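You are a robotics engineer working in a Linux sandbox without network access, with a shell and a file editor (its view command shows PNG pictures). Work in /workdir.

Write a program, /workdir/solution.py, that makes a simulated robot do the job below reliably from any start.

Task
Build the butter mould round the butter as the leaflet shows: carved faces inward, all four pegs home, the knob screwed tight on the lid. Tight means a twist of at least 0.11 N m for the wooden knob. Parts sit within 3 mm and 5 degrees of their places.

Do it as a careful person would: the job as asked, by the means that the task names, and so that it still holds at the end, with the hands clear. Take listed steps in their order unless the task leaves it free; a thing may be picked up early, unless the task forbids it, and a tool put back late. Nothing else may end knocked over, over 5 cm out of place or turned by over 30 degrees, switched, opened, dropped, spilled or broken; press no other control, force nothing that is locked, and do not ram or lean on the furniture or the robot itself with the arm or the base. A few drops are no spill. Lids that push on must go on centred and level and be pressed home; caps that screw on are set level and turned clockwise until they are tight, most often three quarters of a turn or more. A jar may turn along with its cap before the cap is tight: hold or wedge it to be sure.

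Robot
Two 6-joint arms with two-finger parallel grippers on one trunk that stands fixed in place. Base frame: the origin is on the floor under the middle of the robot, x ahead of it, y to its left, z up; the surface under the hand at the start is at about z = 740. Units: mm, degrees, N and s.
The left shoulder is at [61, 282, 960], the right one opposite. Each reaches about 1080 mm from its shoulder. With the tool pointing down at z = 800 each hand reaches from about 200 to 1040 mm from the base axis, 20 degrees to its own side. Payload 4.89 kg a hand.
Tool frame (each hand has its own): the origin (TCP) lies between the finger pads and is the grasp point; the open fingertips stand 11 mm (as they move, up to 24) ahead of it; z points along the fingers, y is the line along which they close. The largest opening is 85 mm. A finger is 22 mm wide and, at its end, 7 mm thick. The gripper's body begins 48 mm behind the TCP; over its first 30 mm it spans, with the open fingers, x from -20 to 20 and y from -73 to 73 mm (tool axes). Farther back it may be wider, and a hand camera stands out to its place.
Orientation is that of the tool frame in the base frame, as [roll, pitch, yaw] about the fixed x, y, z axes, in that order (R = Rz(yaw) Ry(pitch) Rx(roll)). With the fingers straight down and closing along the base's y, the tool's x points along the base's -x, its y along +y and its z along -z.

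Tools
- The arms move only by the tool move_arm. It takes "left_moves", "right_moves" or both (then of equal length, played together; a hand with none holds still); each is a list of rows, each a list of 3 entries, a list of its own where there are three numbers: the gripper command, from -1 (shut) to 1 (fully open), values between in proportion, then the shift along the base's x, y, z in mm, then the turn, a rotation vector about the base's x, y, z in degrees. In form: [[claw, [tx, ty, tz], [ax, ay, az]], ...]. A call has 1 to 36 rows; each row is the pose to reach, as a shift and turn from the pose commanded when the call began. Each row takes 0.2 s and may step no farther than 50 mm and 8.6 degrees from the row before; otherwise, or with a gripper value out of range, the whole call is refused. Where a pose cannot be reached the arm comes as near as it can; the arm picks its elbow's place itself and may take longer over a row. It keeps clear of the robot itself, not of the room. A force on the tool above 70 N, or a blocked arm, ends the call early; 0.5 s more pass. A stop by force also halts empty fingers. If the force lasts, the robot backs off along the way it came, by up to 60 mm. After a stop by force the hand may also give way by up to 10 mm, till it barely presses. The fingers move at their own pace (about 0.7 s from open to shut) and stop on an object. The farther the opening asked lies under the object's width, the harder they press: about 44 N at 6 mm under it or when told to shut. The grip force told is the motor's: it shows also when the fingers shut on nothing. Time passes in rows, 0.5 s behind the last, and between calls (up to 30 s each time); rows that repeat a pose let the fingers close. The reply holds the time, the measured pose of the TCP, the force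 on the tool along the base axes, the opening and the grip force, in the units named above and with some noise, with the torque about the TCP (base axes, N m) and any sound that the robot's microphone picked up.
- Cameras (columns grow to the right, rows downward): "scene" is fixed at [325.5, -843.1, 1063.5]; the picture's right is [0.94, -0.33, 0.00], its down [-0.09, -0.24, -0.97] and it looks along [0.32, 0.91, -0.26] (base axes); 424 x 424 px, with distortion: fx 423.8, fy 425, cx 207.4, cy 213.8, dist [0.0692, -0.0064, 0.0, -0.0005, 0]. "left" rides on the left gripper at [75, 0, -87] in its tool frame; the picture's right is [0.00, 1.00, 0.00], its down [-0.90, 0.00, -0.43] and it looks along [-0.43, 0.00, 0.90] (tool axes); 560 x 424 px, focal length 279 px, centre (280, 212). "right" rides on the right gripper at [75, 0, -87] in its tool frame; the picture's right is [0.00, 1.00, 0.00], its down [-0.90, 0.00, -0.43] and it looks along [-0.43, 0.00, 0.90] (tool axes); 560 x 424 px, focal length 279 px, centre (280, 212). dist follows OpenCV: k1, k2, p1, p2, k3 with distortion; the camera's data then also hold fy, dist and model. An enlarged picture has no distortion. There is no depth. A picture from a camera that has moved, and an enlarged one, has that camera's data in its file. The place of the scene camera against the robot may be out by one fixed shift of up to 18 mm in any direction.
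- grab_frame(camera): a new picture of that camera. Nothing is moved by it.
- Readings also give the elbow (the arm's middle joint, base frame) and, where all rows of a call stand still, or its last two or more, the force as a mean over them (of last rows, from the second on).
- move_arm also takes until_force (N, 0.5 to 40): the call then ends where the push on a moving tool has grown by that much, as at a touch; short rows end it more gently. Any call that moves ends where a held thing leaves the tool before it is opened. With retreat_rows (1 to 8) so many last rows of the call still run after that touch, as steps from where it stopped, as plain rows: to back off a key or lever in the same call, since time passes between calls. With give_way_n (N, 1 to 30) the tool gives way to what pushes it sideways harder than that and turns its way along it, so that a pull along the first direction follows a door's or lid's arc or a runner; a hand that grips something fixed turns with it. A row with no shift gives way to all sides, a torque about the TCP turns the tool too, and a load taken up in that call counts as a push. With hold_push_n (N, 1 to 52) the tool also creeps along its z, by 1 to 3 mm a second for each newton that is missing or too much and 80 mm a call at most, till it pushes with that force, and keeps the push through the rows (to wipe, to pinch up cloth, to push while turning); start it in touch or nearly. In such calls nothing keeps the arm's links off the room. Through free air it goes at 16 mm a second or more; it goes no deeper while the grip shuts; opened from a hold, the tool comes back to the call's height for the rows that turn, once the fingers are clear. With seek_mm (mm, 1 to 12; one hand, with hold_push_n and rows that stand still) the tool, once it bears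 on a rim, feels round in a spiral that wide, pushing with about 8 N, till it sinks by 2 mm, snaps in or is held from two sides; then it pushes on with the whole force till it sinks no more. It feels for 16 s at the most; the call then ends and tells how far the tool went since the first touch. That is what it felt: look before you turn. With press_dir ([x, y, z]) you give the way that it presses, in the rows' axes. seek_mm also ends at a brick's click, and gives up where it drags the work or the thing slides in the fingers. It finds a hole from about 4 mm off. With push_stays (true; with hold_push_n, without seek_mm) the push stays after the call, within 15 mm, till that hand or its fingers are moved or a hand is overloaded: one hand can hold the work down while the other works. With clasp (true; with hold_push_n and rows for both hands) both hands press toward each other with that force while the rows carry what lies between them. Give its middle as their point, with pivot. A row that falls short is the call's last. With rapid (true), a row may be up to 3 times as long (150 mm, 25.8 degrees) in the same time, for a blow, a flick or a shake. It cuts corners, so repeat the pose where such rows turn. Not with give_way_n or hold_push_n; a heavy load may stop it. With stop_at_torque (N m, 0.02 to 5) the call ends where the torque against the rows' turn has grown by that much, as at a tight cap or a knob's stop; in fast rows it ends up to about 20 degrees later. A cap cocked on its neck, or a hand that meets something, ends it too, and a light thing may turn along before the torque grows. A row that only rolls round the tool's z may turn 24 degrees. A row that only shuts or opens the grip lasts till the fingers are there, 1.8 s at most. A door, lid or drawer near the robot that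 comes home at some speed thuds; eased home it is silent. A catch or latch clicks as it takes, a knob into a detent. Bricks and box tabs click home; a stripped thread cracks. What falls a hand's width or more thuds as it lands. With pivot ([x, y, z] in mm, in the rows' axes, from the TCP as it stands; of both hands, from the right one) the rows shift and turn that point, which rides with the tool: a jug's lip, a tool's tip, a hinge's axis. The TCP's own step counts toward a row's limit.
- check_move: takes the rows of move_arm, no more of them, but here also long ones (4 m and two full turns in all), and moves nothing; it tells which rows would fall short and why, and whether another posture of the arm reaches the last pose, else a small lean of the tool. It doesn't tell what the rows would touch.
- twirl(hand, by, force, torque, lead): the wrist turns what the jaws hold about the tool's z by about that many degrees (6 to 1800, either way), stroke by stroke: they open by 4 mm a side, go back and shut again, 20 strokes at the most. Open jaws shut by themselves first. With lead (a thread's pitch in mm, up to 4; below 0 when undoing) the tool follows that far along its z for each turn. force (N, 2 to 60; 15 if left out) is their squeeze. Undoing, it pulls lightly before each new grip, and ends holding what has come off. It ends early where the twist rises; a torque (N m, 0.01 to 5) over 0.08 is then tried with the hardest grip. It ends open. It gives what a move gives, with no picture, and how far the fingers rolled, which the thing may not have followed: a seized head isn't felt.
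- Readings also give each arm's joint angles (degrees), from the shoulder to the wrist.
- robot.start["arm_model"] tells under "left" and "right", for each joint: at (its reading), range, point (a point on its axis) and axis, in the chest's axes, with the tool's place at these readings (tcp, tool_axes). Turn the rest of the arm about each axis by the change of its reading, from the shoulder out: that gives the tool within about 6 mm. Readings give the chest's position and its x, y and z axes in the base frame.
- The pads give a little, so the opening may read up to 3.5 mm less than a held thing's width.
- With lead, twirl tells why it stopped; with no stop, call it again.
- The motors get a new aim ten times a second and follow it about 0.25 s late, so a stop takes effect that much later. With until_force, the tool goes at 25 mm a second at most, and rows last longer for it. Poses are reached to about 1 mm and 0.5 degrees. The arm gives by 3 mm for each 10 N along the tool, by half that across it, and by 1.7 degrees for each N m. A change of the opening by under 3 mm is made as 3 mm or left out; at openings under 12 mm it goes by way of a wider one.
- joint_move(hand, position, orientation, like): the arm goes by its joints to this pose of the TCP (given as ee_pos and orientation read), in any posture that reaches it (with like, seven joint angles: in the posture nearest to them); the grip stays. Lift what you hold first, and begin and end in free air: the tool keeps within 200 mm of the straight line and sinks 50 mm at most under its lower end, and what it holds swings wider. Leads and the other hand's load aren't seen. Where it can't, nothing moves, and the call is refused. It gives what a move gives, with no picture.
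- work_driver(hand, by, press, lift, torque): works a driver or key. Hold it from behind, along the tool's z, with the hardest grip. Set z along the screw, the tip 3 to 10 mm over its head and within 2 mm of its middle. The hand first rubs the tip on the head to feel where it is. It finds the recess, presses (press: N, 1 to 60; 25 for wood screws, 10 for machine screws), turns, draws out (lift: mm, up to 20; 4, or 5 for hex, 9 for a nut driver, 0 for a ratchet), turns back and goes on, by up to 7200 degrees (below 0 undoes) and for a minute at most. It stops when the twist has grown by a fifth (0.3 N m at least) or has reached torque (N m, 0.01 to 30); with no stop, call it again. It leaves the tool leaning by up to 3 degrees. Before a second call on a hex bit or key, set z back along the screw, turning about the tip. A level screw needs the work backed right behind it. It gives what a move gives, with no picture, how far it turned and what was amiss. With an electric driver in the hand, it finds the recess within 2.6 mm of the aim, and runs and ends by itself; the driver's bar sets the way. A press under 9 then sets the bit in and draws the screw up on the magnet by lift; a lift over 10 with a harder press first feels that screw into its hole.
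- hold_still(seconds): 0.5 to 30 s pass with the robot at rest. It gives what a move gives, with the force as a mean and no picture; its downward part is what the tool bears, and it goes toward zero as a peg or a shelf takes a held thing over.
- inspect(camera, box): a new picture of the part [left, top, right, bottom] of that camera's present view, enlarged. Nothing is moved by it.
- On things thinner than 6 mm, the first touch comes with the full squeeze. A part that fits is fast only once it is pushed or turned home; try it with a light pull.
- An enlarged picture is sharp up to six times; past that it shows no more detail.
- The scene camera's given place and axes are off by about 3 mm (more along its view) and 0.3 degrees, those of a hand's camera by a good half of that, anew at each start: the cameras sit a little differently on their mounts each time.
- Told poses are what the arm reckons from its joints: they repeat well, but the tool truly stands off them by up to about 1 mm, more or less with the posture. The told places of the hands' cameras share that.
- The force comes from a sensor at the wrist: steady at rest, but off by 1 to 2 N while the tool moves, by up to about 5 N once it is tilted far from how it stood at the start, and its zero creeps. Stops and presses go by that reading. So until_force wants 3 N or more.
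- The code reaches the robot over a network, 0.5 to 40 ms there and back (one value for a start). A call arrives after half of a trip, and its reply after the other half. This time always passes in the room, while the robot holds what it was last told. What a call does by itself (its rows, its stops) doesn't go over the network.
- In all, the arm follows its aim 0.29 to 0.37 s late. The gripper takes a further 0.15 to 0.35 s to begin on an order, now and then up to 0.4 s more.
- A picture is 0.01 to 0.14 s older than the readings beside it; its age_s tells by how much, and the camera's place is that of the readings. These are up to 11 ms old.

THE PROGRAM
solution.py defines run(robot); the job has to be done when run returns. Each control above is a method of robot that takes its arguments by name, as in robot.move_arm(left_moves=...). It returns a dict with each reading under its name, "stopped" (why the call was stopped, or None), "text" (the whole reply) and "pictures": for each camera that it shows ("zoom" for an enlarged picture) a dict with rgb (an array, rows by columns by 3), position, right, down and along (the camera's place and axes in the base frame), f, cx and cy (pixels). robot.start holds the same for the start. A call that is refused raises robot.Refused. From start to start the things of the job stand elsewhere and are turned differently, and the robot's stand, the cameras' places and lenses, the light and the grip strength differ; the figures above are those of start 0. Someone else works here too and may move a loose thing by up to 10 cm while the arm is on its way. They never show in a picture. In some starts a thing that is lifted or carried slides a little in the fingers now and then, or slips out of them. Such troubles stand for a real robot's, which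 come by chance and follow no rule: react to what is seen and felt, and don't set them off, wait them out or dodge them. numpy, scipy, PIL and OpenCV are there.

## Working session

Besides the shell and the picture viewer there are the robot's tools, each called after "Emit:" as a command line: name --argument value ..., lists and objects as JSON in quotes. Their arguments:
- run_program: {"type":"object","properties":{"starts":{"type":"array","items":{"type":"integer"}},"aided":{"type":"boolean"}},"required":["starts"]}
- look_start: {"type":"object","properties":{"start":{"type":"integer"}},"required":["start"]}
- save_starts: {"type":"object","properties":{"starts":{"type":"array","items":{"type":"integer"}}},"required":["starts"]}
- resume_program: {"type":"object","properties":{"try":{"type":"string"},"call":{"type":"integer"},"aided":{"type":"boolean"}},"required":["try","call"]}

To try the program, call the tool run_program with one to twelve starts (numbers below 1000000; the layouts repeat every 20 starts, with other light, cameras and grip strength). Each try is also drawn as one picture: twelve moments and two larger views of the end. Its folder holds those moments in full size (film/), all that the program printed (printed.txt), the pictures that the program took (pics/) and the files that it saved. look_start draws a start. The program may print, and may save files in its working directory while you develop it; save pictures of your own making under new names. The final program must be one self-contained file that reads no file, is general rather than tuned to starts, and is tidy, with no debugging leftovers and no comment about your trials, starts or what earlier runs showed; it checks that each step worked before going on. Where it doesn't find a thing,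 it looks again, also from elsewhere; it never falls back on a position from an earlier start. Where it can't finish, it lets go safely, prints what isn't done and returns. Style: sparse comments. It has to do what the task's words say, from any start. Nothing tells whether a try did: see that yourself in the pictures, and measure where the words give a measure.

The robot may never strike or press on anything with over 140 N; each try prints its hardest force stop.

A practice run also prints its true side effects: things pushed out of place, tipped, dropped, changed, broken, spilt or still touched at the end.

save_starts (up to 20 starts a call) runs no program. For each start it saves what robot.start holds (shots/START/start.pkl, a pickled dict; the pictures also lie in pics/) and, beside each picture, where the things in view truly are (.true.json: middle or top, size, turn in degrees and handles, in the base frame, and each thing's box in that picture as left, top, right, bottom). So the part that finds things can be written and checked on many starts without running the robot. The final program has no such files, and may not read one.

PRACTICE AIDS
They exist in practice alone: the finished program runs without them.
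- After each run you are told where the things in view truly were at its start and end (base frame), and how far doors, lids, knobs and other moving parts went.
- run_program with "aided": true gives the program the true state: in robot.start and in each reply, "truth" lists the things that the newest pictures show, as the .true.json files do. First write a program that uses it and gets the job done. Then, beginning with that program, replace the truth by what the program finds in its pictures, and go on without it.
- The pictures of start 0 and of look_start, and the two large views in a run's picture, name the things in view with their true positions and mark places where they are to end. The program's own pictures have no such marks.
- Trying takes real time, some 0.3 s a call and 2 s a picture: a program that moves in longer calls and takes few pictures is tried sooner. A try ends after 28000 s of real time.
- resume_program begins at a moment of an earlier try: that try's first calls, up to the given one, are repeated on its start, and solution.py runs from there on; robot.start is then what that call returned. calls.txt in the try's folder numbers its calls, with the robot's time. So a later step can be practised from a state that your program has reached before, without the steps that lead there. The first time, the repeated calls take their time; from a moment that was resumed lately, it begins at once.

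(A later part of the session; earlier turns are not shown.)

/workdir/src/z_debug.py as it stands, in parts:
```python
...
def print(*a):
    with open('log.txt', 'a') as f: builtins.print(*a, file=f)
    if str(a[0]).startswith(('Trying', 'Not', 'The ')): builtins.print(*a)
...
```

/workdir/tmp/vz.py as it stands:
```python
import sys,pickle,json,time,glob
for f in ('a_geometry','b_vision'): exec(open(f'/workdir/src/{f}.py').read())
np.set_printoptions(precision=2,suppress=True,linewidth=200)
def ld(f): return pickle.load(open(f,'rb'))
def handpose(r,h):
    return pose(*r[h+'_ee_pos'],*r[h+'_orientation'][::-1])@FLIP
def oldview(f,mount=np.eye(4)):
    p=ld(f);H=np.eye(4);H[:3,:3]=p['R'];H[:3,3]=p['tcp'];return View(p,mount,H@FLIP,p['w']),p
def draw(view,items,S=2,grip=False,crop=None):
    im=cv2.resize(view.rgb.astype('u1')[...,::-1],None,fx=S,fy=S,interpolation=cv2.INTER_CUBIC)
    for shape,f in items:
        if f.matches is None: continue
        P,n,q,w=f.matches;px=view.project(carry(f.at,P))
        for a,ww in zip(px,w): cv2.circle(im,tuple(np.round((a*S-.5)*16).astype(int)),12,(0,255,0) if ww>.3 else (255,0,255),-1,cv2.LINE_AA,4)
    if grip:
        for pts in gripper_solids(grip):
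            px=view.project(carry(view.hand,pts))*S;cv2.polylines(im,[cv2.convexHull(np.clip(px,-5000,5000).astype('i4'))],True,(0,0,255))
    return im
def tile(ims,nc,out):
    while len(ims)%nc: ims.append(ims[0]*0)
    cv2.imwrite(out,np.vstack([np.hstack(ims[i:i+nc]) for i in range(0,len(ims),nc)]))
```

```bash
cd /workdir; sed -n 1,420p src/d_job.py
```

```text
# ---------------------------------------------------------------- the job

class Kind:
    """A sort of part: how it stands at first, how it is gripped and how far it may stray on the bed.

    foot is the height of its foot over the table, tips that of the fingertips over its foot.
    width is the opening that holds it and shut the opening to ask for.
    """

    def __init__(self, name, shape, foot, width, tips, yaws, play, offset=0.0, shut=0.0):
        self.name, self.shape, self.width, self.shut = name, shape, width, shut
        self.rest = pose(z=TABLE + foot)
        self.play = np.array([play[0], play[1], 0, 0, 0, play[2]])
        self.height = shape.bounds[:, 2].max()
        self.grasps = [pose(yaw=yaw) @ pose(offset, 0, tips + finger_reach(width)) for yaw in yaws]


END_BOARD = Kind("end board", END, 8, 16, 45, (90, -90), (1.5, 8, 2))
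COLD_BUTTER = Kind("butter", BUTTER, 4, 48, 22, (0, 180), (4, 4, 3), shut=45.2)
CARVED_SIDE = Kind("carved side", SIDE, 8, 16, 47, (0, 180), (6, 8, 3), offset=-15)
LOCKING_PEG = Kind("peg", PEG, 7, 11, 60.5, (0, 180), (3, 3, 4))
MOULD_LID = Kind("lid", LID, 0, 54, 12.8, (0, 180), (3, 3, 3))
WOODEN_KNOB = Kind("knob", KNOB, 0, 35.5, 21, range(0, 360, 30), (3, 3, 0))

HALF_TURN = pose(yaw=180)
SEEN, SURE = 0.5, 0.62
THREAD_PITCH = 1.25
KNOB_TORQUE = 0.25


class Load:
    """A held part, its pose in the hand and where it was picked up."""

    def __init__(self, kind, seat, source):
        self.kind, self.seat, self.source = kind, seat, source


class Piece:
    """A part that is on the bed, and its pose in the bed's frame."""

    def __init__(self, kind, at):
        self.kind, self.at = kind, at
        self.seen = False


class Job:
    def __init__(self, robot):
        self.robot = robot
        self.hands = {side: Hand(robot, side) for side in ("left", "right")}
        self.bed = None
        self.pieces = {}
        self.leads = collections.defaultdict(list)
        self.misses = collections.Counter()

    def take_turn(self, side):
        for name, hand in self.hands.items():
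            if name != side:
                hand.park()
        return self.hands[side]

    # ---- looking

    def obstacles(self, hand, but=None, bed=None):
        bed = self.bed if bed is None else bed
        things = [(piece.kind.shape, bed @ piece.at) for piece in self.pieces.values() if piece is not but]
        if hand.load:
            things.append((hand.load.kind.shape, hand.at @ hand.load.seat))
        return things

    @staticmethod
    def lookouts(hand):
        spots = [(x, y * hand.sign, 1080, 0) for x, y in ((500, 280), (700, 280), (820, 400), (560, 20), (560, 500))]
        spots += [(x, y * hand.sign, 1040, 70 * hand.sign) for y in (420, 160) for x in (450, 620, 780)]
        return [pose(*spot) for spot in spots]

    def find_bed(self, hand):
        first = pose(580, 0, 1060) if self.bed is None else pose(*self.bed[:2, 3], 1060)
        for lookout in [first, first @ pose(yaw=60 * hand.sign)] + self.lookouts(hand):
            hand.travel(lookout, 85)
            view = hand.look()
            held = self.obstacles(hand)[len(self.pieces):]
            for slab in detect(view, SLAB, pose(z=TABLE), lookout[:2, 3], 280, held, limit=4):
                guess = slab.at
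                if self.bed is not None and abs(wrap(yaw_of(guess) - yaw_of(self.bed))) > 90:
                    guess = guess @ HALF_TURN
                found = fit(view, BED, guess, (5, 5, 2, 0, 0, 2), self.obstacles(hand, bed=guess))
                if found.score > SURE and found.count > 50:
                    self.bed = pose(*found.at[:2, 3], TABLE, yaw_of(found.at))
                    return
        raise Trouble("the marble bed was not found")

    def calibrate_camera(self, hand):
        if self.bed is None:
            self.find_bed(hand)
        poses = [self.bed @ pose(z=200, yaw=yaw) for yaw in (0, 90, 180, 270)]
        poses = sorted(sorted(poses, key=lambda at: abs(hand.wrist(at)))[:3], key=hand.wrist)
        views, fits = [], []
        hand.travel(poses[0], 85)
        for at in poses:
            hand.go(at, settle=2)
            views.append(hand.look())
            fits.append(fit(views[-1], BED, self.bed, (7, 7, 4, 0, 0, 2), slack=0.7))
        if min(found.score for found in fits) > SURE:
            mount, bed, error = calibrate(views, fits)
            if error < 0.6:
                hand.mount, self.bed = mount, pose(*bed[:2, 3], TABLE, yaw_of(bed))
                return
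        self.bed = None
        raise Trouble("the %s camera could not be calibrated" % hand.side)

    def measure(self, hand, view, names=()):
        """Updates the bed and the named pieces from a view; False if the bed is not where it was."""
        found = fit(view, BED, self.bed, (3, 3, 0, 0, 0, 1), self.obstacles(hand))
        if found.score < SURE or found.count < 25:
            return False
        self.bed = found.at
        for name in names:
            piece = self.pieces[name]
            guess, others = self.bed @ piece.at, self.obstacles(hand, piece)
            found = fit(view, piece.kind.shape, guess, piece.kind.play, others)
            if found.score < SURE:
                farther = fit(view, piece.kind.shape, guess, 3 * piece.kind.play, others)
                found = farther if farther.score > found.score + 0.15 else found
            piece.seen = found.score > SEEN
            if piece.seen:
                piece.at = inv(self.bed) @ found.at
        return True

    def review(self, hand, turn=0):
        """Measures the mould from above."""
        for _ in range(3):
            hand.travel(hand.easiest([self.bed @ pose(z=215, yaw=turn + yaw) for yaw in (0, 180)]), 85)
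            if self.measure(hand, hand.look(), list(self.pieces)):
                return
            self.find_bed(hand)
        raise Trouble("the mould could not be measured")

    def on_mould(self, at):
        local = inv(self.bed) @ at
        return abs(local[0, 3]) < 110 and abs(local[1, 3]) < 90

    # ---- picking

    def candidates(self, hand, kind):
        """Places where such a part seems to be: those seen before, then from a search."""
        leads = self.leads[kind]
        lookouts, second_looks = self.lookouts(hand), 2
        while leads or lookouts:
            if leads:
                at = leads.pop(0)
                yield at
                if second_looks:
                    second_looks -= 1
                    leads.clear()
                    lookouts.insert(0, pose(*at[:2, 3], 1040))
                continue
            lookout = lookouts.pop(0)
            hand.travel(lookout, 85)
            fits = detect(hand.look(), kind.shape, kind.rest, lookout[:2, 3], 330, self.obstacles(hand),
                          turns=1 if kind is WOODEN_KNOB else 180, limit=8)
            leads += [found.at for found in fits
                      if found.score > SURE and found.count > 30 and not self.on_mould(found.at)]
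            if kind is CARVED_SIDE:
                leads.sort(key=lambda at: at[0, 3])

    def carved_way(self, hand, at):
        """The side's pose with its carved face toward its -y, or None if no carving shows."""
        for guess in sorted((at, at @ HALF_TURN), key=lambda face: -face[0, 1]):
            hand.travel(guess @ pose(0, -90, 190, 90), 85)
            view = hand.look(carry(guess, SIDE.bounds))
            if fit(view, CARVED_FACE, guess, (4, 3, 2, 0, 0, 2)).score > SEEN + 0.05:
                return guess
        return None

    def fetch(self, hand, kind, goals):
        """Finds and picks up a part, with a grasp that lets the wrist bring it to one of the goals."""
        if hand.load:
            return
        for at in self.candidates(hand, kind):
            if kind is CARVED_SIDE:
                at = self.carved_way(hand, at)
                if at is None:
                    continue
            grasps = sorted(kind.grasps, key=lambda g: max(
                abs(hand.wrist(at @ g)), min(abs(hand.wrist(self.bed @ goal @ g)) for goal in goals)))
            grasp = grasps[3 * self.misses[kind] % 9 if kind is WOODEN_KNOB else 0]
            at = self.close_in(hand, kind, at, grasp)
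            if at is not None:
                self.take(hand, kind, at, grasp)
                hand.go(raised(hand.aim, 40), 15)
                hand.rise()
                return
        raise Trouble("no %s was found" % kind.name)

    def close_in(self, hand, kind, at, grasp):
        """Measures the part from just above it."""
        hand.travel(raised(at @ grasp, kind.height - grasp[2, 3] + 50), kind.width + 16)
        view = hand.look(carry(at, kind.shape.bounds))
        found = fit(view, kind.shape, at, (7, 7, 0, 0, 0, 3 * kind.play[5]), self.obstacles(hand))
        return found.at if found.score > SURE else None

    def take(self, hand, kind, at, grasp):
        """Lowers the open fingers round the part and shuts them."""
        target = at @ grasp
        hand.travel(raised(target, kind.height - grasp[2, 3] + 30), kind.width + 16)
        if hand.feel(target, 6, 5) > 2:
            self.misses[kind] += 1
            raise Trouble("the fingers met something beside the %s" % kind.name)
        hand.grip(kind.shut)
        if hand.squeeze < 2.5 or abs(hand.width - kind.width) > 3:
            hand.grip(kind.width + 16)
            raise Trouble("the fingers missed the %s" % kind.name)
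        x, _, z = (inv(hand.at) @ target)[:3, 3]
        hand.load = Load(kind, pose(x, 0, z) @ inv(grasp), at)

    @staticmethod
    def check_load(hand, view):
        """Sees whether the part has slid in the fingers: straight down, or else in any way."""
        hand.check_grip()
        load = hand.load
        guess = hand.at @ load.seat
        sunk = fit(view, load.kind.shape, guess, (0, 0, 12, 0, 0, 0), frame=hand.at, slack=0.15)
        if sunk.score < SURE + 0.05:
            swung = fit(view, load.kind.shape, guess, (8, 0, 15, 0, 20, 0), frame=hand.at, slack=0.15)
            if swung.score > max(sunk.score + 0.15, SURE):
                load.seat = inv(hand.at) @ swung.at
                return
        drop = (inv(hand.at) @ sunk.at - load.seat)[2, 3]
        if sunk.score > SEEN and abs(drop) > 1.5:
            load.seat = raised(load.seat, drop)

    # ---- placing

    def hover(self, hand, goal, height, names, turns):
        """Holds the part above its goal, measures both, and returns the hand's pose at the goal.

        goal() gives the part's place in the bed's frame from the latest measurements.
        """
        def target():
            return hand.easiest([self.bed @ goal() @ pose(yaw=yaw) @ inv(hand.load.seat) for yaw in turns])

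        for _ in range(5):
            before = target()
            hand.travel(raised(before, height))
            view = hand.look()
            self.check_load(hand, view)
            if not self.measure(hand, view, names):
                self.find_bed(hand)
                continue
            change = inv(before) @ target()
            if norm(change[:2, 3]) < 3 and norm(turn_of(change)) < 2:
                return target()
        raise Trouble("the %s does not come to rest over its place" % hand.load.kind.name)

    def seat(self, hand, goal, start, force, names=(), turns=(0, 180), margin=3.5):
        """Lowers the held part from start mm above its place until it bears there.

        Where it sticks higher than the margin, it is tried a little farther along the fingers' faces.
        """
        for shift in (0, 0, 2, -2, 4, -4):
            target = self.hover(hand, goal, start + 8, names, turns) @ pose(shift)
            hand.go(raised(target, start), 20, settle=1)
            if hand.feel(raised(target, 5), force, 3) < 1.5:
                hand.feel(raised(target, -5 - force / 2), force, 1.2 if force > 4 else 0.8)
            if (hand.at - target)[2, 3] < margin:
                hand.check_grip()
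                return
            hand.go(raised(target, start + 8), 15)
        raise Trouble("the %s does not go into its place" % hand.load.kind.name)

    @staticmethod
    def release(hand):
        width, hand.load = hand.load.kind.width, None
        hand.grip(width + 11)
        hand.go(raised(hand.aim, 35), 15)

    def confirm(self, hand, name, kind, goal, tolerance):
        """Looks, from two sides if need be, whether the part that was let go is in its place."""
        piece = self.pieces[name] = Piece(kind, goal())
        for turn in (0, 90):
            self.review(hand, turn)
            off = inv(goal()) @ piece.at
            if piece.seen and (np.abs(off[:2, 3]) < tolerance).all() and abs(yaw_of(off)) < 4:
                return
        del self.pieces[name]
        if piece.seen:
            self.leads[kind].insert(0, self.bed @ piece.at)
        raise Trouble("the %s is not in its place" % kind.name)

    def add_end(self, hand, sx):
        def slot():
            return pose(SLOT_X * sx, 0, MARBLE_TOP)

        self.fetch(hand, END_BOARD, [slot(), slot() @ HALF_TURN])
        self.seat(hand, slot, 20, 16)
        self.release(hand)
        self.confirm(hand, "end %+d" % sx, END_BOARD, slot, (2, 5))

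    def add_butter(self, hand):
        def base():
            return pose(z=BASE_TOP)

        self.fetch(hand, COLD_BUTTER, [base(), base() @ HALF_TURN])
        self.seat(hand, base, 72, 4, margin=10)
        self.release(hand)
        self.confirm(hand, "butter", COLD_BUTTER, base, (2.5, 2.5))

    def ends(self):
        return [self.pieces["end %+d" % sx].at for sx in (1, -1)]

    def side_place(self, sy, distance):
        """A side's pose in line with the tenons, at a distance from the middle of the end boards."""
        x = np.clip(np.mean([end[0, 3] for end in self.ends()]), -0.5, 0.5)
        y = max(sy * end[1, 3] for end in self.ends()) + distance
        return pose(x, sy * y, MARBLE_TOP, 0 if sy > 0 else 180)

    def add_side(self, hand, sy):
        """Stands a side on the marble, clear of the tenons."""
        def beside():
            return self.side_place(sy, TENON_TIP + 12)

        self.fetch(hand, CARVED_SIDE, [beside()])
        self.seat(hand, beside, 72, 5, ("end +1", "end -1"), turns=(0,), margin=25)
        self.release(hand)
        self.confirm(hand, "side %+d" % sy, CARVED_SIDE, beside, (20, 8))

    def thread_side(self, hand, sy):
        """Slides a standing side over the tenons, as far as the inner finger lets it."""
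        piece = self.pieces["side %+d" % sy]
        if hand.load:
            self.release(hand)
            self.review(hand)
        at, ends = self.bed @ piece.at, self.ends()
        grasp = min((pose(z=CARVED_SIDE.grasps[0][2, 3], yaw=yaw) for yaw in (0, 180)),
                    key=lambda g: abs(hand.wrist(at @ g)))
        self.take(hand, CARVED_SIDE, at, grasp)
        lined_up, threaded = self.side_place(sy, TENON_TIP + 10), self.side_place(sy, 58)
        if sy * piece.at[1, 3] > sy * lined_up[1, 3] - 4:
            hand.feel(self.bed @ lined_up @ inv(hand.load.seat), 8, 3)
        hand.feel(self.bed @ threaded @ inv(hand.load.seat), 6, 3)
        piece.at = inv(self.bed) @ hand.at @ hand.load.seat
        self.release(hand)
        self.review(hand)
        if sy * piece.at[1, 3] > min(sy * end[1, 3] for end in self.ends()) + TENON_TIP + 2:
            raise Trouble("the side does not go over the tenons")

    def push_side(self, hand, sy, lean=13.0, opening=45.0):
        """Pushes a side home with the fingertips, level with the base so that it does not tip."""
        piece = self.pieces["side %+d" % sy]

        def fingertips(y, z):
            across, up = 11 * np.cos(np.radians(lean)), 11 * np.sin(np.radians(lean))
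            frame = self.bed @ pose(0, sy * (y + 7.9 + across), z + up - 0.8, roll=-sy * lean)
            return hand.easiest([frame @ pose(z=finger_reach(opening), yaw=yaw) for yaw in (90, -90)])

        start = sy * piece.at[1, 3] + 7
        hand.travel(fingertips(start, MARBLE_TOP + 80), opening)
        if (hand.feel(fingertips(start, MARBLE_TOP + 5), 6, 5) > 2
                or hand.feel(fingertips(start, MARBLE_TOP - 2.5), 4, 1.2) > 5):
            raise Trouble("the fingers met something beside the side")
        level = MARBLE_TOP + max((hand.at - fingertips(start, MARBLE_TOP))[2, 3], 0) + 1.8
        hand.go(fingertips(start, level))
        hand.feel(fingertips(SIDE_Y + 3, level), 8, 3)
        hand.feel(fingertips(SIDE_Y - 1.5, level), 5, 1)
        hand.go(fingertips(start, level + 5), 15)
        piece.at = pose(piece.at[0, 3], sy * SIDE_Y, MARBLE_TOP, 0 if sy > 0 else 180)
        self.review(hand)

    def slack(self, sy):
        """How far the side stands out from home, or hides the holes, at its worse end."""
        side = self.pieces["side %+d" % sy].at
        faces = sorted(carry(side, [(x, 8, 0) for x in both(SLOT_X)]), key=lambda point: -point[0])
        return max(sy * face[1] - SIDE_Y - 8 - min(0, sy * end[1, 3]) for face, end in zip(faces, self.ends()))

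    def close_sides(self, hand):
        for _ in range(5):
            if max(self.slack(1), self.slack(-1)) < 1.5:
                return
            self.push_side(hand, max((1, -1), key=lambda sy: sy * self.pieces["side %+d" % sy].at[1, 3]))
        if max(self.slack(1), self.slack(-1)) > 2.5:
            raise Trouble("the sides do not close")

    def square_up(self, hand):
        """Takes out the twist that tightening the knob leaves in the pegged frame."""
        for _ in range(2):
            sy = max((1, -1), key=self.slack)
            if self.slack(sy) > 1.3:
                self.push_side(hand, sy, lean=20, opening=20)

    def add_peg(self, hand, sx, sy):
        end, side = "end %+d" % sx, "side %+d" % sy

        def hole():
            x, y, _ = carry(self.pieces[end].at, (0, sy * HOLE_Y, 0))
            face = sy * carry(self.pieces[side].at, (sy * x, 8, 0))[1]
            y = np.clip((face + sy * y + 6) / 2, sy * y - 0.5, sy * y + 1.5)
            return pose(x, sy * y, MARBLE_TOP + TENON_TOP - SHANK)

        self.fetch(hand, LOCKING_PEG, [hole(), hole() @ HALF_TURN])
        self.seat(hand, hole, 60, 14, (end, side), margin=2.5)
        self.release(hand)
        self.confirm(hand, "peg %+d %+d" % (sx, sy), LOCKING_PEG, hole, (4, 4))

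    def add_lid(self, hand):
        walls = ("end +1", "end -1", "side +1", "side -1")

        def opening():
            sides = [self.pieces[name].at for name in walls[2:]]
            return pose(np.mean([end[0, 3] for end in self.ends()]), np.mean([side[1, 3] for side in sides]),
                        BASE_TOP + COLD_BUTTER.height, np.mean([wrap(yaw_of(side), 180) for side in sides]))

        self.fetch(hand, MOULD_LID, [opening(), opening() @ HALF_TURN])
        self.seat(hand, opening, 36, 4, walls)
        self.release(hand)
        self.confirm(hand, "lid", MOULD_LID, opening, (3, 3))

    def twirl(self, hand, by):
        """Turns the knob on; True once it resists with the torque asked for."""
        start = hand.aim
        reply = self.robot.twirl(hand=hand.side, by=by, force=15, torque=KNOB_TORQUE, lead=THREAD_PITCH)
```

```bash
cd /workdir; sed -n 421,900p src/d_job.py
```

```text
        hand.read(reply)
        hand.aim, hand.opening = hand.at, hand.width
        hand.go(raised(start, (hand.at - start)[2, 3]), settle=1)
        return "rose to the torque" in reply["text"]

    def add_knob(self, hand):
        def on_stud():
            return self.pieces["lid"].at @ pose(z=29.8)

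        def screwed_down():
            return self.pieces["lid"].at @ pose(z=22.3)

        self.fetch(hand, WOODEN_KNOB, [on_stud() @ pose(yaw=yaw) for yaw in range(0, 360, 30)])
        self.seat(hand, on_stud, 30, 5, ("lid",), turns=range(0, 360, 30), margin=2.5)
        start, hand.load = hand.at, None
        if not any(self.twirl(hand, 720) for _ in range(6)) or not self.twirl(hand, 90):
            raise Trouble("the knob does not tighten")
        sunk = (start - hand.at)[2, 3]
        hand.go(raised(hand.aim, 35), 15)
        self.confirm(hand, "knob", WOODEN_KNOB, screwed_down, (3, 3))
        print("sunk", sunk)

    # ---- the whole

    def attempt(self, step, hand, *where):
        for tries_left in range(3, -1, -1):
            try:
                return step(hand, *where)
            except Trouble as trouble:
                if not tries_left or isinstance(trouble, Dropped):
                    raise
                print("Trying again:", trouble)
                hand.rise()

    def build(self):
        left = self.take_turn("left")
        self.attempt(self.calibrate_camera, left)
        right = self.take_turn("right")
        self.attempt(self.calibrate_camera, right)
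        for sx in (1, -1):
            self.attempt(self.add_end, right, sx)
        self.take_turn("left")
        self.attempt(self.add_butter, left)
        for sy in (1, -1):
            for step in (self.add_side, self.thread_side, self.push_side):
                self.attempt(step, left, sy)
        self.attempt(self.close_sides, left)
        self.take_turn("right")
        for sx, sy in ((1, 1), (-1, -1), (1, -1), (-1, 1)):
            self.attempt(self.add_peg, right, sx, sy)
        self.attempt(self.add_lid, right)
        self.attempt(self.add_knob, right)
        self.attempt(self.square_up, right)
        right.park()


def run(robot):
    job = Job(robot)
    try:
        job.build()
        print("The mould is built.")
    except (Trouble, robot.Refused) as trouble:
        print("Not finished:", trouble)
        for hand in job.hands.values():
            hand.look()
```

```bash
cd /workdir; ls runs | tail -30; ls runs/030_start4 | head -20; ls runs/030_start4/film; cat tmp/show.py; cat start0/pics/000_scene.json | head -50
```

```text
023_start4
024_start4
025_start4
026_start4
027_start0
027_start1
027_start6
027_start8
028_start0
028_start10
028_start4
028_start7
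028_start8
028_start9
029_start0
029_start10
029_start11
029_start8
030_start10
030_start11
030_start12
030_start13
030_start14
030_start15
030_start16
030_start17
030_start4
030_start5
030_start8
030_start9
calls.txt
film
film.png
log.txt
pics
printed.txt
solution.py
v001.pkl
v002.pkl
v003.pkl
v004.pkl
v005.pkl
v006.pkl
v007.pkl
v008.pkl
v009.pkl
v010.pkl
v011.pkl
v012.pkl
v013.pkl
00_0s.png
01_15s.png
02_29s.png
03_49s.png
04_60s.png
05_74s.png
06_85s.png
07_98s.png
08_111s.png
09_137s.png
10_153s.png
11_166s.png
import sys
exec(open('/workdir/tmp/vz.py').read())
def vload(run,n):
    d=ld(glob.glob(f'/workdir/runs/{run}/v{n:03d}.pkl')[0])
    return View(d['pic'],d['mount'],d['hand'],d['width']),d
def overlay(run,n,S=1.5,dots=True):
    v,d=vload(run,n)
    items=[(None,Fit(f['at'],f['score'],f['matches'])) for f in d['fits']] if dots else []
    im=draw(v,items,S)
    cv2.putText(im,f'{run}:{n}',(5,20),0,.6,(0,0,255),2)
    return im
def pad(ims):
    H=max(i.shape[0] for i in ims);W=max(i.shape[1] for i in ims)
    return [cv2.copyMakeBorder(i,0,H-i.shape[0],0,W-i.shape[1],0) for i in ims]
if __name__=='__main__':
    a=sys.argv[1:]
    run=a[0];S=float(a[1]);nc=int(a[2])
    ims=[overlay(run,abs(int(n)),S,int(n)>0) for n in a[3:]]
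    tile(pad(ims),nc,'/workdir/tmp/o.png')
{"position": [325.5, -843.1, 1063.5], "right": [0.9435, -0.3313, 0.0], "down": [-0.0857, -0.244, -0.966], "along": [0.3201, 0.9114, -0.2586], "f": 423.8, "cx": 207.4, "cy": 213.8, "fy": 425.0, "dist": [0.0692, -0.0064, 0.0, -0.0005, 0], "model": "radial", "age_s": 0.104}
```

```bash
cd /workdir; sed -n 150,200p runs/030_start12/log.txt | cut -c1-220; echo; sed -n 165,195p runs/030_start11/log.txt | cut -c1-220
```

```text
    feel short 2.9 STOP off [0.5 0.1 2.9] F [-0.2, -0.2, -1.6] call 160
    grip 27.0 -> w 27.8 ff 0.1
> review left 0 t=271 call 162 real 873
  view 31 t=275 call 166 left at [635.  -87.9 955.2  52.4   0.2] w 85.1 ff 0.1 f 279
    fit BED    0.90/120 d [-0.2 -0.4  0.   0.   0.  -0. ] err [ 1.1 -1.1  0.2] yaw 0.3 tilt 0
    fit END    0.76/186 d [-0.2 -0.2  0.   0.   0.   0.1] err [ 0.3 -0.4 -0.5] yaw 0.3 tilt 0
    fit END    0.84/151 d [ 0.1 -0.2  0.   0.   0.   0.1] err [ 1.6 -0.8 -0.5] yaw 0.6 tilt 0
    fit BUTTER 0.64/70 d [-0.3 -0.2  0.   0.   0.   0.1] err [ 1.3 -1.1  0. ] yaw 0.3 tilt 0
    fit SIDE   0.81/84 d [0.3 0.  0.  0.  0.  0. ] err [ 0.6 -0.5 -0.5] yaw 0.5 tilt 0
    fit SIDE   0.83/131 d [-1.3  1.   0.   0.   0.   0.2] err [ 1.1 -0.3 -0.5] yaw 0.5 tilt 0
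    end +1 [68.3 -0.6 -0. ] end -1 [-67.3  -0.7   0.2] butter [-0.7 -0.7 -0. ] side +1 [ 1.  35.6  0.1] side -1 [   1.8  -84.5 -179.8]
> thread_side left -1 t=275 call 166 real 888
    feel short -0.1  off [ 0.2  0.1 -0.1] F [-0.4, 0.0, 0.2] call 170
    grip 0.0 -> w 15.9 ff 40.9
    feel short 0.1  off [-0.  -0.3  0. ] F [0.4, 0.2, 0.3] call 172
    feel short -0.2  off [-0.1  0.1 -0.1] F [0.6, -0.4, -0.4] call 173
    grip 27.0 -> w 27.8 ff 0.1
> review left t=289 call 175 real 940
  view 32 t=293 call 179 left at [634.7 -88.1 954.9  52.4   0.1] w 85.1 ff 0.1 f 279
    fit BED    0.81/138 d [ 0. -0.  0.  0.  0.  0.] err [ 1.2 -1.1  0.2] yaw 0.4 tilt 0
    fit END    0.81/137 d [0.1 0.  0.  0.  0.  0. ] err [ 0.4 -0.3 -0.5] yaw 0.4 tilt 0
    fit END    0.87/113 d [-0.   0.2  0.   0.   0.   0. ] err [ 1.4 -0.7 -0.5] yaw 0.6 tilt 0
    fit BUTTER 0.66/70 d [ 0.6 -0.1 -0.   0.   0.   0.1] err [ 1.8 -0.6  0. ] yaw 0.4 tilt 0
    fit SIDE   0.84/80 d [ 0.3  0.2  0.   0.   0.  -0. ] err [ 0.7 -0.2 -0.5] yaw 0.5 tilt 0
    fit SIDE   0.80/122 d [ 0.2  1.3 -0.   0.   0.   0.3] err [ 0.9 -0.3 -0.6] yaw 0.7 tilt 0
    end +1 [68.4 -0.6  0. ] end -1 [-67.3  -0.5   0.3] butter [-0.1 -0.8  0.1] side +1 [ 1.3 35.7  0.1] side -1 [   0.5  -60.  -179.6]
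> push_side left -1 t=293 call 179 real 954
Trying again: the left arm cannot reach its place
> push_side left -1 t=306 call 190 real 987
Trying again: the left arm cannot reach its place
> push_side left -1 t=315 call 201 real 1009
Trying again: the left arm cannot reach its place
> push_side left -1 t=323 call 211 real 1031
Not finished: the left arm cannot reach its place
  view 33 t=332 call 222 left at [ 693.9 -132.3  961.5  -36.1   10.3] w 45.1 ff 0.1 f 279
  view 34 t=332 call 223 right at [ 400.1 -479.6 1079.6    0.1    0.1] w 85.1 ff 0.1 f 279
real 1057

    grip 27.0 -> w 27.5 ff 0.0
> review left t=276 call 174 real 945
  view 32 t=280 call 178 left at [655.1 -71.5 955.3 -89.8   0.2] w 85.3 ff 0.0 f 279
    fit BED    0.95/101 d [-0. -0.  0.  0.  0.  0.] err [-0.7  0.   0.2] yaw 0.4 tilt 0
    fit END    0.91/106 d [-0.1 -0.1  0.   0.   0.  -0.2] err [-0.  -0.1 -0.5] yaw 0.1 tilt 0
    fit END    0.90/136 d [-0.3 -0.  -0.   0.   0.  -0.5] err [-0.5 -0.5 -0.5] yaw 0.0 tilt 0
    fit BUTTER 0.71/71 d [-0.3 -0.2  0.   0.   0.  -0. ] err [0.1 0.3 0. ] yaw 0.6 tilt 0
    fit SIDE   0.84/82 d [-0.1 -0.   0.   0.   0.  -0. ] err [-0.4  0.2 -0.5] yaw 0.4 tilt 0
    fit SIDE   0.90/120 d [ 0.3 -0.4  0.  -0.   0.  -0. ] err [ 0.1  0.6 -0.5] yaw 0.2 tilt 0
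    end +1 [67.9 -1.2 -0.3] end -1 [-68.6  -0.7  -0.4] butter [0.3 0.1 0.2] side +1 [-0.5 35.6  0. ] side -1 [ -1.  -58.6 179.8]
> push_side left -1 t=280 call 178 real 958
Trying again: the left arm cannot reach its place
> push_side left -1 t=292 call 189 real 994
    feel short -0.3  off [ 0.2 -0.1 -0.3] F [0.2, -0.2, 0.6] call 191
    feel short 2.7 STOP off [ 0.8 -0.2  2.7] F [0.2, 0.3, 1.6] call 192
    feel short 0.4  off [ 0.4  0.1 -0.1] F [0.6, -0.6, 0.6] call 194
    feel short 1.6  off [ 1.6 -0.2 -0.2] F [4.1, -0.1, -0.5] call 195
> review left t=305 call 196 real 1040
Trying again: the left arm cannot reach its place
> push_side left -1 t=315 call 206 real 1066
    feel short 0.2  off [0.1 0.2 0.2] F [0.2, -0.6, 0.2] call 209
    feel short 3.5 STOP off [0.2 0.3 3.5] F [0.4, 0.2, 0.7] call 210
    feel short 0.3  off [ 0.3 -0.6 -0.3] F [0.6, -0.1, 0.2] call 212
    feel short 1.3  off [ 1.3 -0.   0. ] F [2.9, -1.5, -0.7] call 213
> review left t=327 call 214 real 1107
  view 33 t=333 call 218 left at [655.7 -70.4 954.9 -89.5   0.3] w 85.3 ff 0.2 f 279
    fit BED    0.91/132 d [ 0.  -0.1  0.   0.   0.  -0. ] err [-0.7  0.   0.2] yaw 0.4 tilt 0
    fit END    0.86/119 d [-0.1  1.7  0.   0.   0.   0.3] err [-0.6  0.8 -0.5] yaw 0.4 tilt 0
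    fit END    0.90/147 d [-0.2  1.2  0.   0.   0.   0.4] err [ 0.3 -0.7 -0.5] yaw 0.4 tilt 0
    fit BUTTER 0.58/71 d [ 0.1  1.   0.   0.   0.  -0. ] err [-0.8  0.5  0. ] yaw 0.5 tilt 0
    fit BUTTER 0.58/71 d [ 0.2  1.   0.   0.   0.  -0.1] err [-0.8  0.5  0. ] yaw 0.5 tilt 0
```

```bash
cd /workdir; sed -n 176,192p runs/030_start12/calls.txt | cut -c1-400; echo; sed -n 176,192p runs/030_start11/calls.txt | cut -c1-300; python3 - <<'E'
import pickle
d=pickle.load(open('/workdir/shots/12/start.pkl','rb'))
print(d.keys()); print(d['arm_model'])
E
```

```text
176 290.5 s move_arm
177 292.2 s move_arm
178 293.4 s move_arm
179 293.4 s grab_frame
180 295.4 s move_arm
181 298.4 s move_arm
182 299.2 s move_arm
183 300.1 s move_arm
184 300.9 s move_arm
185 301.7 s move_arm
186 302.6 s move_arm
187 303.4 s move_arm
188 304.2 s move_arm
189 305.1 s move_arm
190 305.9 s move_arm
191 306.7 s move_arm
192 307.6 s move_arm

176 278.4 s move_arm
177 279.6 s move_arm
178 279.6 s grab_frame
179 281.4 s move_arm
180 284.9 s move_arm
181 285.6 s move_arm
182 286.4 s move_arm
183 287.2 s move_arm
184 288.0 s move_arm
185 288.8 s move_arm
186 289.6 s move_arm
187 290.4 s move_arm
188 291.1 s move_arm
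189 291.9 s move_arm
190 293.5 s move_arm
191 297.3 s move_arm
192 299.4 s move_arm
dict_keys(['stopped', 'text', 't', 'left_ee_pos', 'left_orientation', 'left_force', 'left_wrist_torque', 'left_grip_width', 'left_finger_force', 'left_joint angles', 'left_elbow', 'right_ee_pos', 'right_orientation', 'right_force', 'right_wrist_torque', 'right_grip_width', 'right_finger_force', 'right_joint angles', 'right_elbow', 'chest position', 'chest axes', 'pictures', 'arm_model'])
{'left': {'at': [22.23, 14.36, 0.0, 86.66, 101.04, 89.99, 22.23], 'range': [[-170.0, 170.0], [-95.0, 112.0], [0.0, 0.0], [2.0, 164.0], [-66.0, 273.0], [-170.0, 170.0], [-175.0, 175.0]], 'point': [[60.0, 420.0, 0.0], [7.8, 292.3, 0.0], [7.8, 292.3, 0.0], [155.0, 373.6, 411.7], [511.1, 228.1, 336.8], [463.1, 110.5, 336.8], [555.7, 72.7, 236.8]], 'axis': [[0.0, 0.0, -1.0], [0.3783, 0.9257, 0.0], [0.0, 0.0, 0.0], [0.3783, 0.9257, 0.0], [-0.3783, -0.9257, 0.0], [0.9257, -0.3783, 0.0002], [-0.0001, 0.0003, 1.0]], 'slides': [False, False, False, False, False, False, False], 'tcp': [555.7, 72.6, 94.7], 'tool_axes': [[-1.0, 0.0, -0.0001], [0.0, 1.0, -0.0003], [0.0001, -0.0003, -1.0]]}, 'right': {'at': [-11.98, 3.09, 0.0, 103.99, 107.02, 89.98, -11.99], 'range': [[-170.0, 170.0], [-95.0, 112.0], [0.0, 0.0], [2.0, 164.0], [-66.0, 273.0], [-170.0, 170.0], [-175.0, 175.0]], 'point': [[60.0, -420.0, 0.0], [88.6, -285.0, 0.0], [88.6, -285.0, 0.0], [83.9, -417.9, 424.4], [450.4, -495.7, 309.2], [476.8, -371.4, 309.2], [574.5, -392.1, 209.1]], 'axis': [[0.0, 0.0, 1.0], [0.2075, 0.9782, 0.0], [0.0, 0.0, 0.0], [0.2075, 0.9782, 0.0], [-0.2075, -0.9782, 0.0], [-0.9782, 0.2075, 0.0012], [-0.0011, 0.0007, -1.0]], 'slides': [False, False, False, False, False, False, False], 'tcp': [574.3, -392.0, 67.1], 'tool_axes': [[-1.0, -0.0002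, 0.0011], [-0.0002, 1.0, 0.0007], [-0.0011, 0.0007, -1.0]]}}
```

```bash
cd /workdir; for s in 4 5 17; do echo == $s; tail -n 12 runs/030_start$s/log.txt | cut -c1-250; ls runs/030_start$s | tail -4; done; python3 - <<'E'
import cv2,glob,pickle,numpy as np
ims=[]
for s,side in ((4,'left'),(5,'right'),(17,'right')):
    fs=sorted(glob.glob(f'/workdir/runs/030_start{s}/v*.pkl'))[-2:]
    for f in fs:
        d=pickle.load(open(f,'rb'))
        if d['side']==side:
            ims.append(cv2.resize(d['pic']['rgb'][...,::-1],None,fx=1.2,fy=1.2))
            for t in d['truth']: print(s,t)
cv2.imwrite('/workdir/tmp/o.png',np.hstack(ims))
E
```

```text
== 4
    detect SIDE 0.88/195@651,254 0.76/186@599,273
  view 22 t=153 call 93 left at [515.1 303.5 938.2 -19.4   0.3] w 85.1 ff 0.1 f 580
    fit CARVED_FACE 0.67/247 d [-0.  -0.4 -0.5  0.   0.  -0. ] 
  view 23 t=158 call 97 left at [594.3 258.8 873.2  70.7   0.3] w 32.5 ff 0.1 f 279
    fit SIDE   0.94/62 d [ 0.2 -0.8  0.   0.   0.   0. ] err [0.5 1.4 0.5] yaw 0.5 tilt 0
    feel short -0.2  off [ 0.2  0.1 -0.2] F [-0.3, -0.1, 0.1] call 99
    grip 0.0 -> w 16.0 ff 26.5
    !! call 102 t 165.4 move_arm ['stopped in row 3 (left hand): the held thing left the tool; the commanded pose is now the measured one'] 0.0 85.1
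Not finished: the carved side slipped out of the fingers
  view 24 t=166 call 104 left at [593.2 259.5 964.4  70.7   0.2] w 0.0 ff 18.9 f 279
  view 25 t=166 call 105 right at [ 400.3 -480.5 1079.8    0.3    0. ] w 85.1 ff 0.0 f 279
real 586
v022.pkl
v023.pkl
v024.pkl
v025.pkl
== 5
> fetch right t=38 call 21 real 125
  view 10 t=42 call 24 right at [ 499.6 -279.8 1080.2   -0.1    0.1] w 85.3 ff 0.1 f 279
    detect END 0.84/246@586,-144 0.82/239@531,-132 0.06/25@717,-64
  view 11 t=48 call 27 right at [ 586.2 -144.4  873.3   78.1    0.1] w 31.7 ff 0.0 f 418
    fit END    0.92/151 d [-0.1 -1.   0.   0.   0.  -0. ] err [-0.2 -0.2  0.5] yaw -0.1 tilt 0
    feel short 0.2  off [ 0.3 -0.2  0.2] F [0.1, 0.2, 0.4] call 29
    grip 0.0 -> w 16.1 ff 22.5
    !! call 31 t 53.8 move_arm ['stopped in row 3 (right hand): the held thing left the tool; the commanded pose is now the measured one'] 85.3 0.0
Not finished: the end board slipped out of the fingers
  view 12 t=55 call 33 left at [ 399.6  480.5 1079.9   -0.     0.1] w 85.3 ff 0.1 f 279
  view 13 t=55 call 34 right at [ 586.7 -143.3  856.9   78.1    0.1] w 0.0 ff 18.6 f 279
real 181
v010.pkl
v011.pkl
v012.pkl
v013.pkl
== 17
> fetch right t=499 call 312 real 1672
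  view 56 t=504 call 315 right at [ 499.8 -280.  1079.8    0.2    0.1] w 85.1 ff 0.1 f 279
    detect KNOB 0.74/32@440,-261
  view 57 t=508 call 318 right at [ 440.9 -261.9  828.1    0.2    0.1] w 51.1 ff 0.1 f 916
    fit KNOB   0.90/48 d [-0.5  0.2  0.   0.   0.   0. ] err [-0.9  0.6  0. ] yaw -24.0 tilt 0
    feel short -0.2  off [-0.   0.1 -0.2] F [0.0, -0.1, 0.3] call 320
    grip 0.0 -> w 35.1 ff 32.5
    !! call 322 t 514.3 move_arm ['stopped in row 3 (right hand): the held thing left the tool; the commanded pose is now the measured one'] 85.1 0.0
Not finished: the knob slipped out of the fingers
  view 58 t=515 call 324 left at [ 399.8  479.8 1080.    -0.1    0.4] w 85.1 ff 0.0 f 279
  view 59 t=515 call 325 right at [ 440.5 -261.5  823.6    0.2    0.1] w 0.0 ff 25.3 f 279
real 1713
v056.pkl
v057.pkl
v058.pkl
v059.pkl
4 {'name': 'marble bed', 'centre': [553.0, 5.0, 756.0], 'size': [230.0, 184.0, 32.0], 'yaw': -29.0, 'tilt': 0, 'foot_top_z': [740.0, 772.0]}
4 {'name': 'end board', 'centre': [493.0, 37.0, 800.0], 'size': [16.0, 142.0, 75.0], 'yaw': -28.0, 'tilt': 0, 'foot_top_z': [762.0, 837.0]}
4 {'name': 'carved side', 'centre': [613.0, 244.0, 778.0], 'size': [196.0, 16.0, 75.0], 'yaw': -110.0, 'tilt': 56, 'foot_top_z': [750.0, 805.0]}
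4 {'name': 'end board', 'centre': [612.0, -27.0, 800.0], 'size': [16.0, 142.0, 75.0], 'yaw': -29.0, 'tilt': 0, 'foot_top_z': [762.0, 837.0]}
4 {'name': 'carved side', 'centre': [661.0, 250.0, 786.0], 'size': [196.0, 16.0, 75.0], 'yaw': -110.0, 'tilt': 16, 'foot_top_z': [748.0, 825.0]}
4 {'name': 'locking peg', 'centre': [706.0, -183.0, 785.0], 'size': [22.0, 11.0, 77.0], 'yaw': -88.0, 'tilt': 0, 'foot_top_z': [747.0, 824.0]}
4 {'name': 'locking peg', 'centre': [707.0, -231.0, 785.0], 'size': [22.0, 11.0, 77.0], 'yaw': -88.0, 'tilt': 0, 'foot_top_z': [747.0, 824.0]}
4 {'name': 'locking peg', 'centre': [708.0, -279.0, 785.0], 'size': [22.0, 11.0, 77.0], 'yaw': -88.0, 'tilt': 0, 'foot_top_z': [747.0, 824.0]}
4 {'name': 'locking peg', 'centre': [710.0, -327.0, 785.0], 'size': [22.0, 11.0, 77.0], 'yaw': -88.0, 'tilt': 0, 'foot_top_z': [747.0, 824.0]}
4 {'name': 'cold butter', 'centre': [552.0, 6.0, 800.0], 'size': [113.0, 51.0, 55.0], 'yaw': -28.0, 'tilt': 0, 'foot_top_z': [772.0, 827.0]}
4 {'name': 'mould lid', 'centre': [551.0, -387.0, 757.0], 'size': [118.0, 54.0, 34.0], 'yaw': -11.0, 'tilt': 0, 'foot_top_z': [740.0, 774.0]}
4 {'name': 'wooden knob', 'centre': [757.0, -484.0, 759.0], 'size': [36.0, 35.0, 38.0], 'yaw': 177.0, 'tilt': 0, 'foot_top_z': [740.0, 778.0]}
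4 {'name': 'long draining stand', 'centre': [626.0, 263.0, 750.0], 'size': [170.0, 96.0, 20.0], 'yaw': -110.0, 'tilt': 0, 'foot_top_z': [740.0, 760.0]}
4 {'name': 'blue dish', 'centre': [409.0, 250.0, 746.0], 'size': [160.0, 95.0, 12.0], 'yaw': -78.0, 'tilt': 0, 'foot_top_z': [740.0, 752.0]}
4 {'name': 'short draining stand', 'centre': [470.0, -236.0, 750.0], 'size': [100.0, 96.0, 20.0], 'yaw': -90.0, 'tilt': 0, 'foot_top_z': [740.0, 760.0]}
5 {'name': 'marble bed', 'centre': [707.0, 112.0, 756.0], 'size': [230.0, 184.0, 32.0], 'yaw': -12.0, 'tilt': 0, 'foot_top_z': [740.0, 772.0]}
5 {'name': 'end board', 'centre': [532.0, -132.0, 785.0], 'size': [16.0, 142.0, 75.0], 'yaw': -12.0, 'tilt': 0, 'foot_top_z': [748.0, 823.0]}
5 {'name': 'carved side', 'centre': [728.0, 417.0, 785.0], 'size': [196.0, 16.0, 75.0], 'yaw': -86.0, 'tilt': 0, 'foot_top_z': [748.0, 823.0]}
5 {'name': 'end board', 'centre': [586.0, -145.0, 785.0], 'size': [16.0, 142.0, 75.0], 'yaw': -12.0, 'tilt': 0, 'foot_top_z': [748.0, 823.0]}
5 {'name': 'carved side', 'centre': [784.0, 421.0, 785.0], 'size': [196.0, 16.0, 75.0], 'yaw': -86.0, 'tilt': 0, 'foot_top_z': [748.0, 823.0]}
5 {'name': 'locking peg', 'centre': [788.0, -85.0, 785.0], 'size': [22.0, 11.0, 77.0], 'yaw': -96.0, 'tilt': 0, 'foot_top_z': [747.0, 824.0]}
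5 {'name': 'locking peg', 'centre': [782.0, -133.0, 785.0], 'size': [22.0, 11.0, 77.0], 'yaw': -96.0, 'tilt': 0, 'foot_top_z': [747.0, 824.0]}
5 {'name': 'locking peg', 'centre': [777.0, -180.0, 785.0], 'size': [22.0, 11.0, 77.0], 'yaw': -96.0, 'tilt': 0, 'foot_top_z': [747.0, 824.0]}
5 {'name': 'locking peg', 'centre': [772.0, -228.0, 785.0], 'size': [22.0, 11.0, 77.0], 'yaw': -96.0, 'tilt': 0, 'foot_top_z': [747.0, 824.0]}
5 {'name': 'cold butter', 'centre': [628.0, 381.0, 771.0], 'size': [113.0, 51.0, 55.0], 'yaw': -88.0, 'tilt': 0, 'foot_top_z': [744.0, 799.0]}
5 {'name': 'mould lid', 'centre': [681.0, -313.0, 757.0], 'size': [118.0, 54.0, 34.0], 'yaw': 0.0, 'tilt': 0, 'foot_top_z': [740.0, 774.0]}
5 {'name': 'wooden knob', 'centre': [553.0, -255.0, 759.0], 'size': [36.0, 35.0, 38.0], 'yaw': -122.0, 'tilt': 0, 'foot_top_z': [740.0, 778.0]}
5 {'name': 'short draining stand', 'centre': [559.0, -137.0, 750.0], 'size': [100.0, 96.0, 20.0], 'yaw': -102.0, 'tilt': 0, 'foot_top_z': [740.0, 760.0]}
5 {'name': 'peg block', 'centre': [780.0, -156.0, 760.0], 'size': [190.0, 48.0, 40.0], 'yaw': -96.0, 'tilt': 0, 'foot_top_z': [740.0, 780.0]}
5 {'name': 'blue dish', 'centre': [628.0, 381.0, 746.0], 'size': [160.0, 95.0, 12.0], 'yaw': -88.0, 'tilt': 0, 'foot_top_z': [740.0, 752.0]}
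5 {'name': 'leaflet', 'centre': [986.0, 57.0, 873.0], 'size': [420.0, 193.0, 265.0], 'yaw': -96.0, 'tilt': 0, 'foot_top_z': [740.0, 1005.0]}
17 {'name': 'marble bed', 'centre': [609.0, 7.0, 756.0], 'size': [230.0, 184.0, 32.0], 'yaw': 164.0, 'tilt': 0, 'foot_top_z': [740.0, 772.0]}
17 {'name': 'end board', 'centre': [543.0, 25.0, 800.0], 'size': [16.0, 142.0, 75.0], 'yaw': 164.0, 'tilt': 0, 'foot_top_z': [762.0, 837.0]}
17 {'name': 'carved side', 'centre': [599.0, -29.0, 800.0], 'size': [196.0, 16.0, 75.0], 'yaw': 164.0, 'tilt': 0, 'foot_top_z': [762.0, 837.0]}
17 {'name': 'end board', 'centre': [674.0, -12.0, 800.0], 'size': [16.0, 142.0, 75.0], 'yaw': 164.0, 'tilt': 0, 'foot_top_z': [762.0, 837.0]}
17 {'name': 'carved side', 'centre': [619.0, 41.0, 800.0], 'size': [196.0, 16.0, 75.0], 'yaw': -16.0, 'tilt': 0, 'foot_top_z': [762.0, 837.0]}
17 {'name': 'locking peg', 'centre': [660.0, -61.0, 819.0], 'size': [22.0, 11.0, 77.0], 'yaw': 164.0, 'tilt': 0, 'foot_top_z': [781.0, 858.0]}
17 {'name': 'locking peg', 'centre': [557.0, 74.0, 819.0], 'size': [22.0, 11.0, 77.0], 'yaw': 164.0, 'tilt': 0, 'foot_top_z': [781.0, 858.0]}
17 {'name': 'locking peg', 'centre': [688.0, 36.0, 819.0], 'size': [22.0, 11.0, 77.0], 'yaw': 164.0, 'tilt': 0, 'foot_top_z': [781.0, 858.0]}
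17 {'name': 'locking peg', 'centre': [530.0, -24.0, 819.0], 'size': [22.0, 11.0, 77.0], 'yaw': -16.0, 'tilt': 0, 'foot_top_z': [781.0, 858.0]}
17 {'name': 'cold butter', 'centre': [609.0, 7.0, 800.0], 'size': [113.0, 51.0, 55.0], 'yaw': -16.0, 'tilt': 0, 'foot_top_z': [772.0, 827.0]}
17 {'name': 'mould lid', 'centre': [609.0, 7.0, 844.0], 'size': [118.0, 54.0, 34.0], 'yaw': -16.0, 'tilt': 0, 'foot_top_z': [827.0, 861.0]}
17 {'name': 'wooden knob', 'centre': [508.0, -177.0, 757.0], 'size': [36.0, 35.0, 38.0], 'yaw': -173.0, 'tilt': 73, 'foot_top_z': [730.0, 783.0]}
17 {'name': 'short draining stand', 'centre': [620.0, -269.0, 750.0], 'size': [100.0, 96.0, 20.0], 'yaw': -73.0, 'tilt': 0, 'foot_top_z': [740.0, 760.0]}
17 {'name': 'peg block', 'centre': [720.0, -255.0, 760.0], 'size': [190.0, 48.0, 40.0], 'yaw': -90.0, 'tilt': 0, 'foot_top_z': [740.0, 780.0]}
17 {'name': 'blue dish', 'centre': [496.0, 274.0, 746.0], 'size': [160.0, 95.0, 12.0], 'yaw': -72.0, 'tilt': 0, 'foot_top_z': [740.0, 752.0]}
17 {'name': 'leaflet', 'centre': [872.0, -132.0, 873.0], 'size': [420.0, 193.0, 265.0], 'yaw': -86.0, 'tilt': 0, 'foot_top_z': [740.0, 1005.0]}
```

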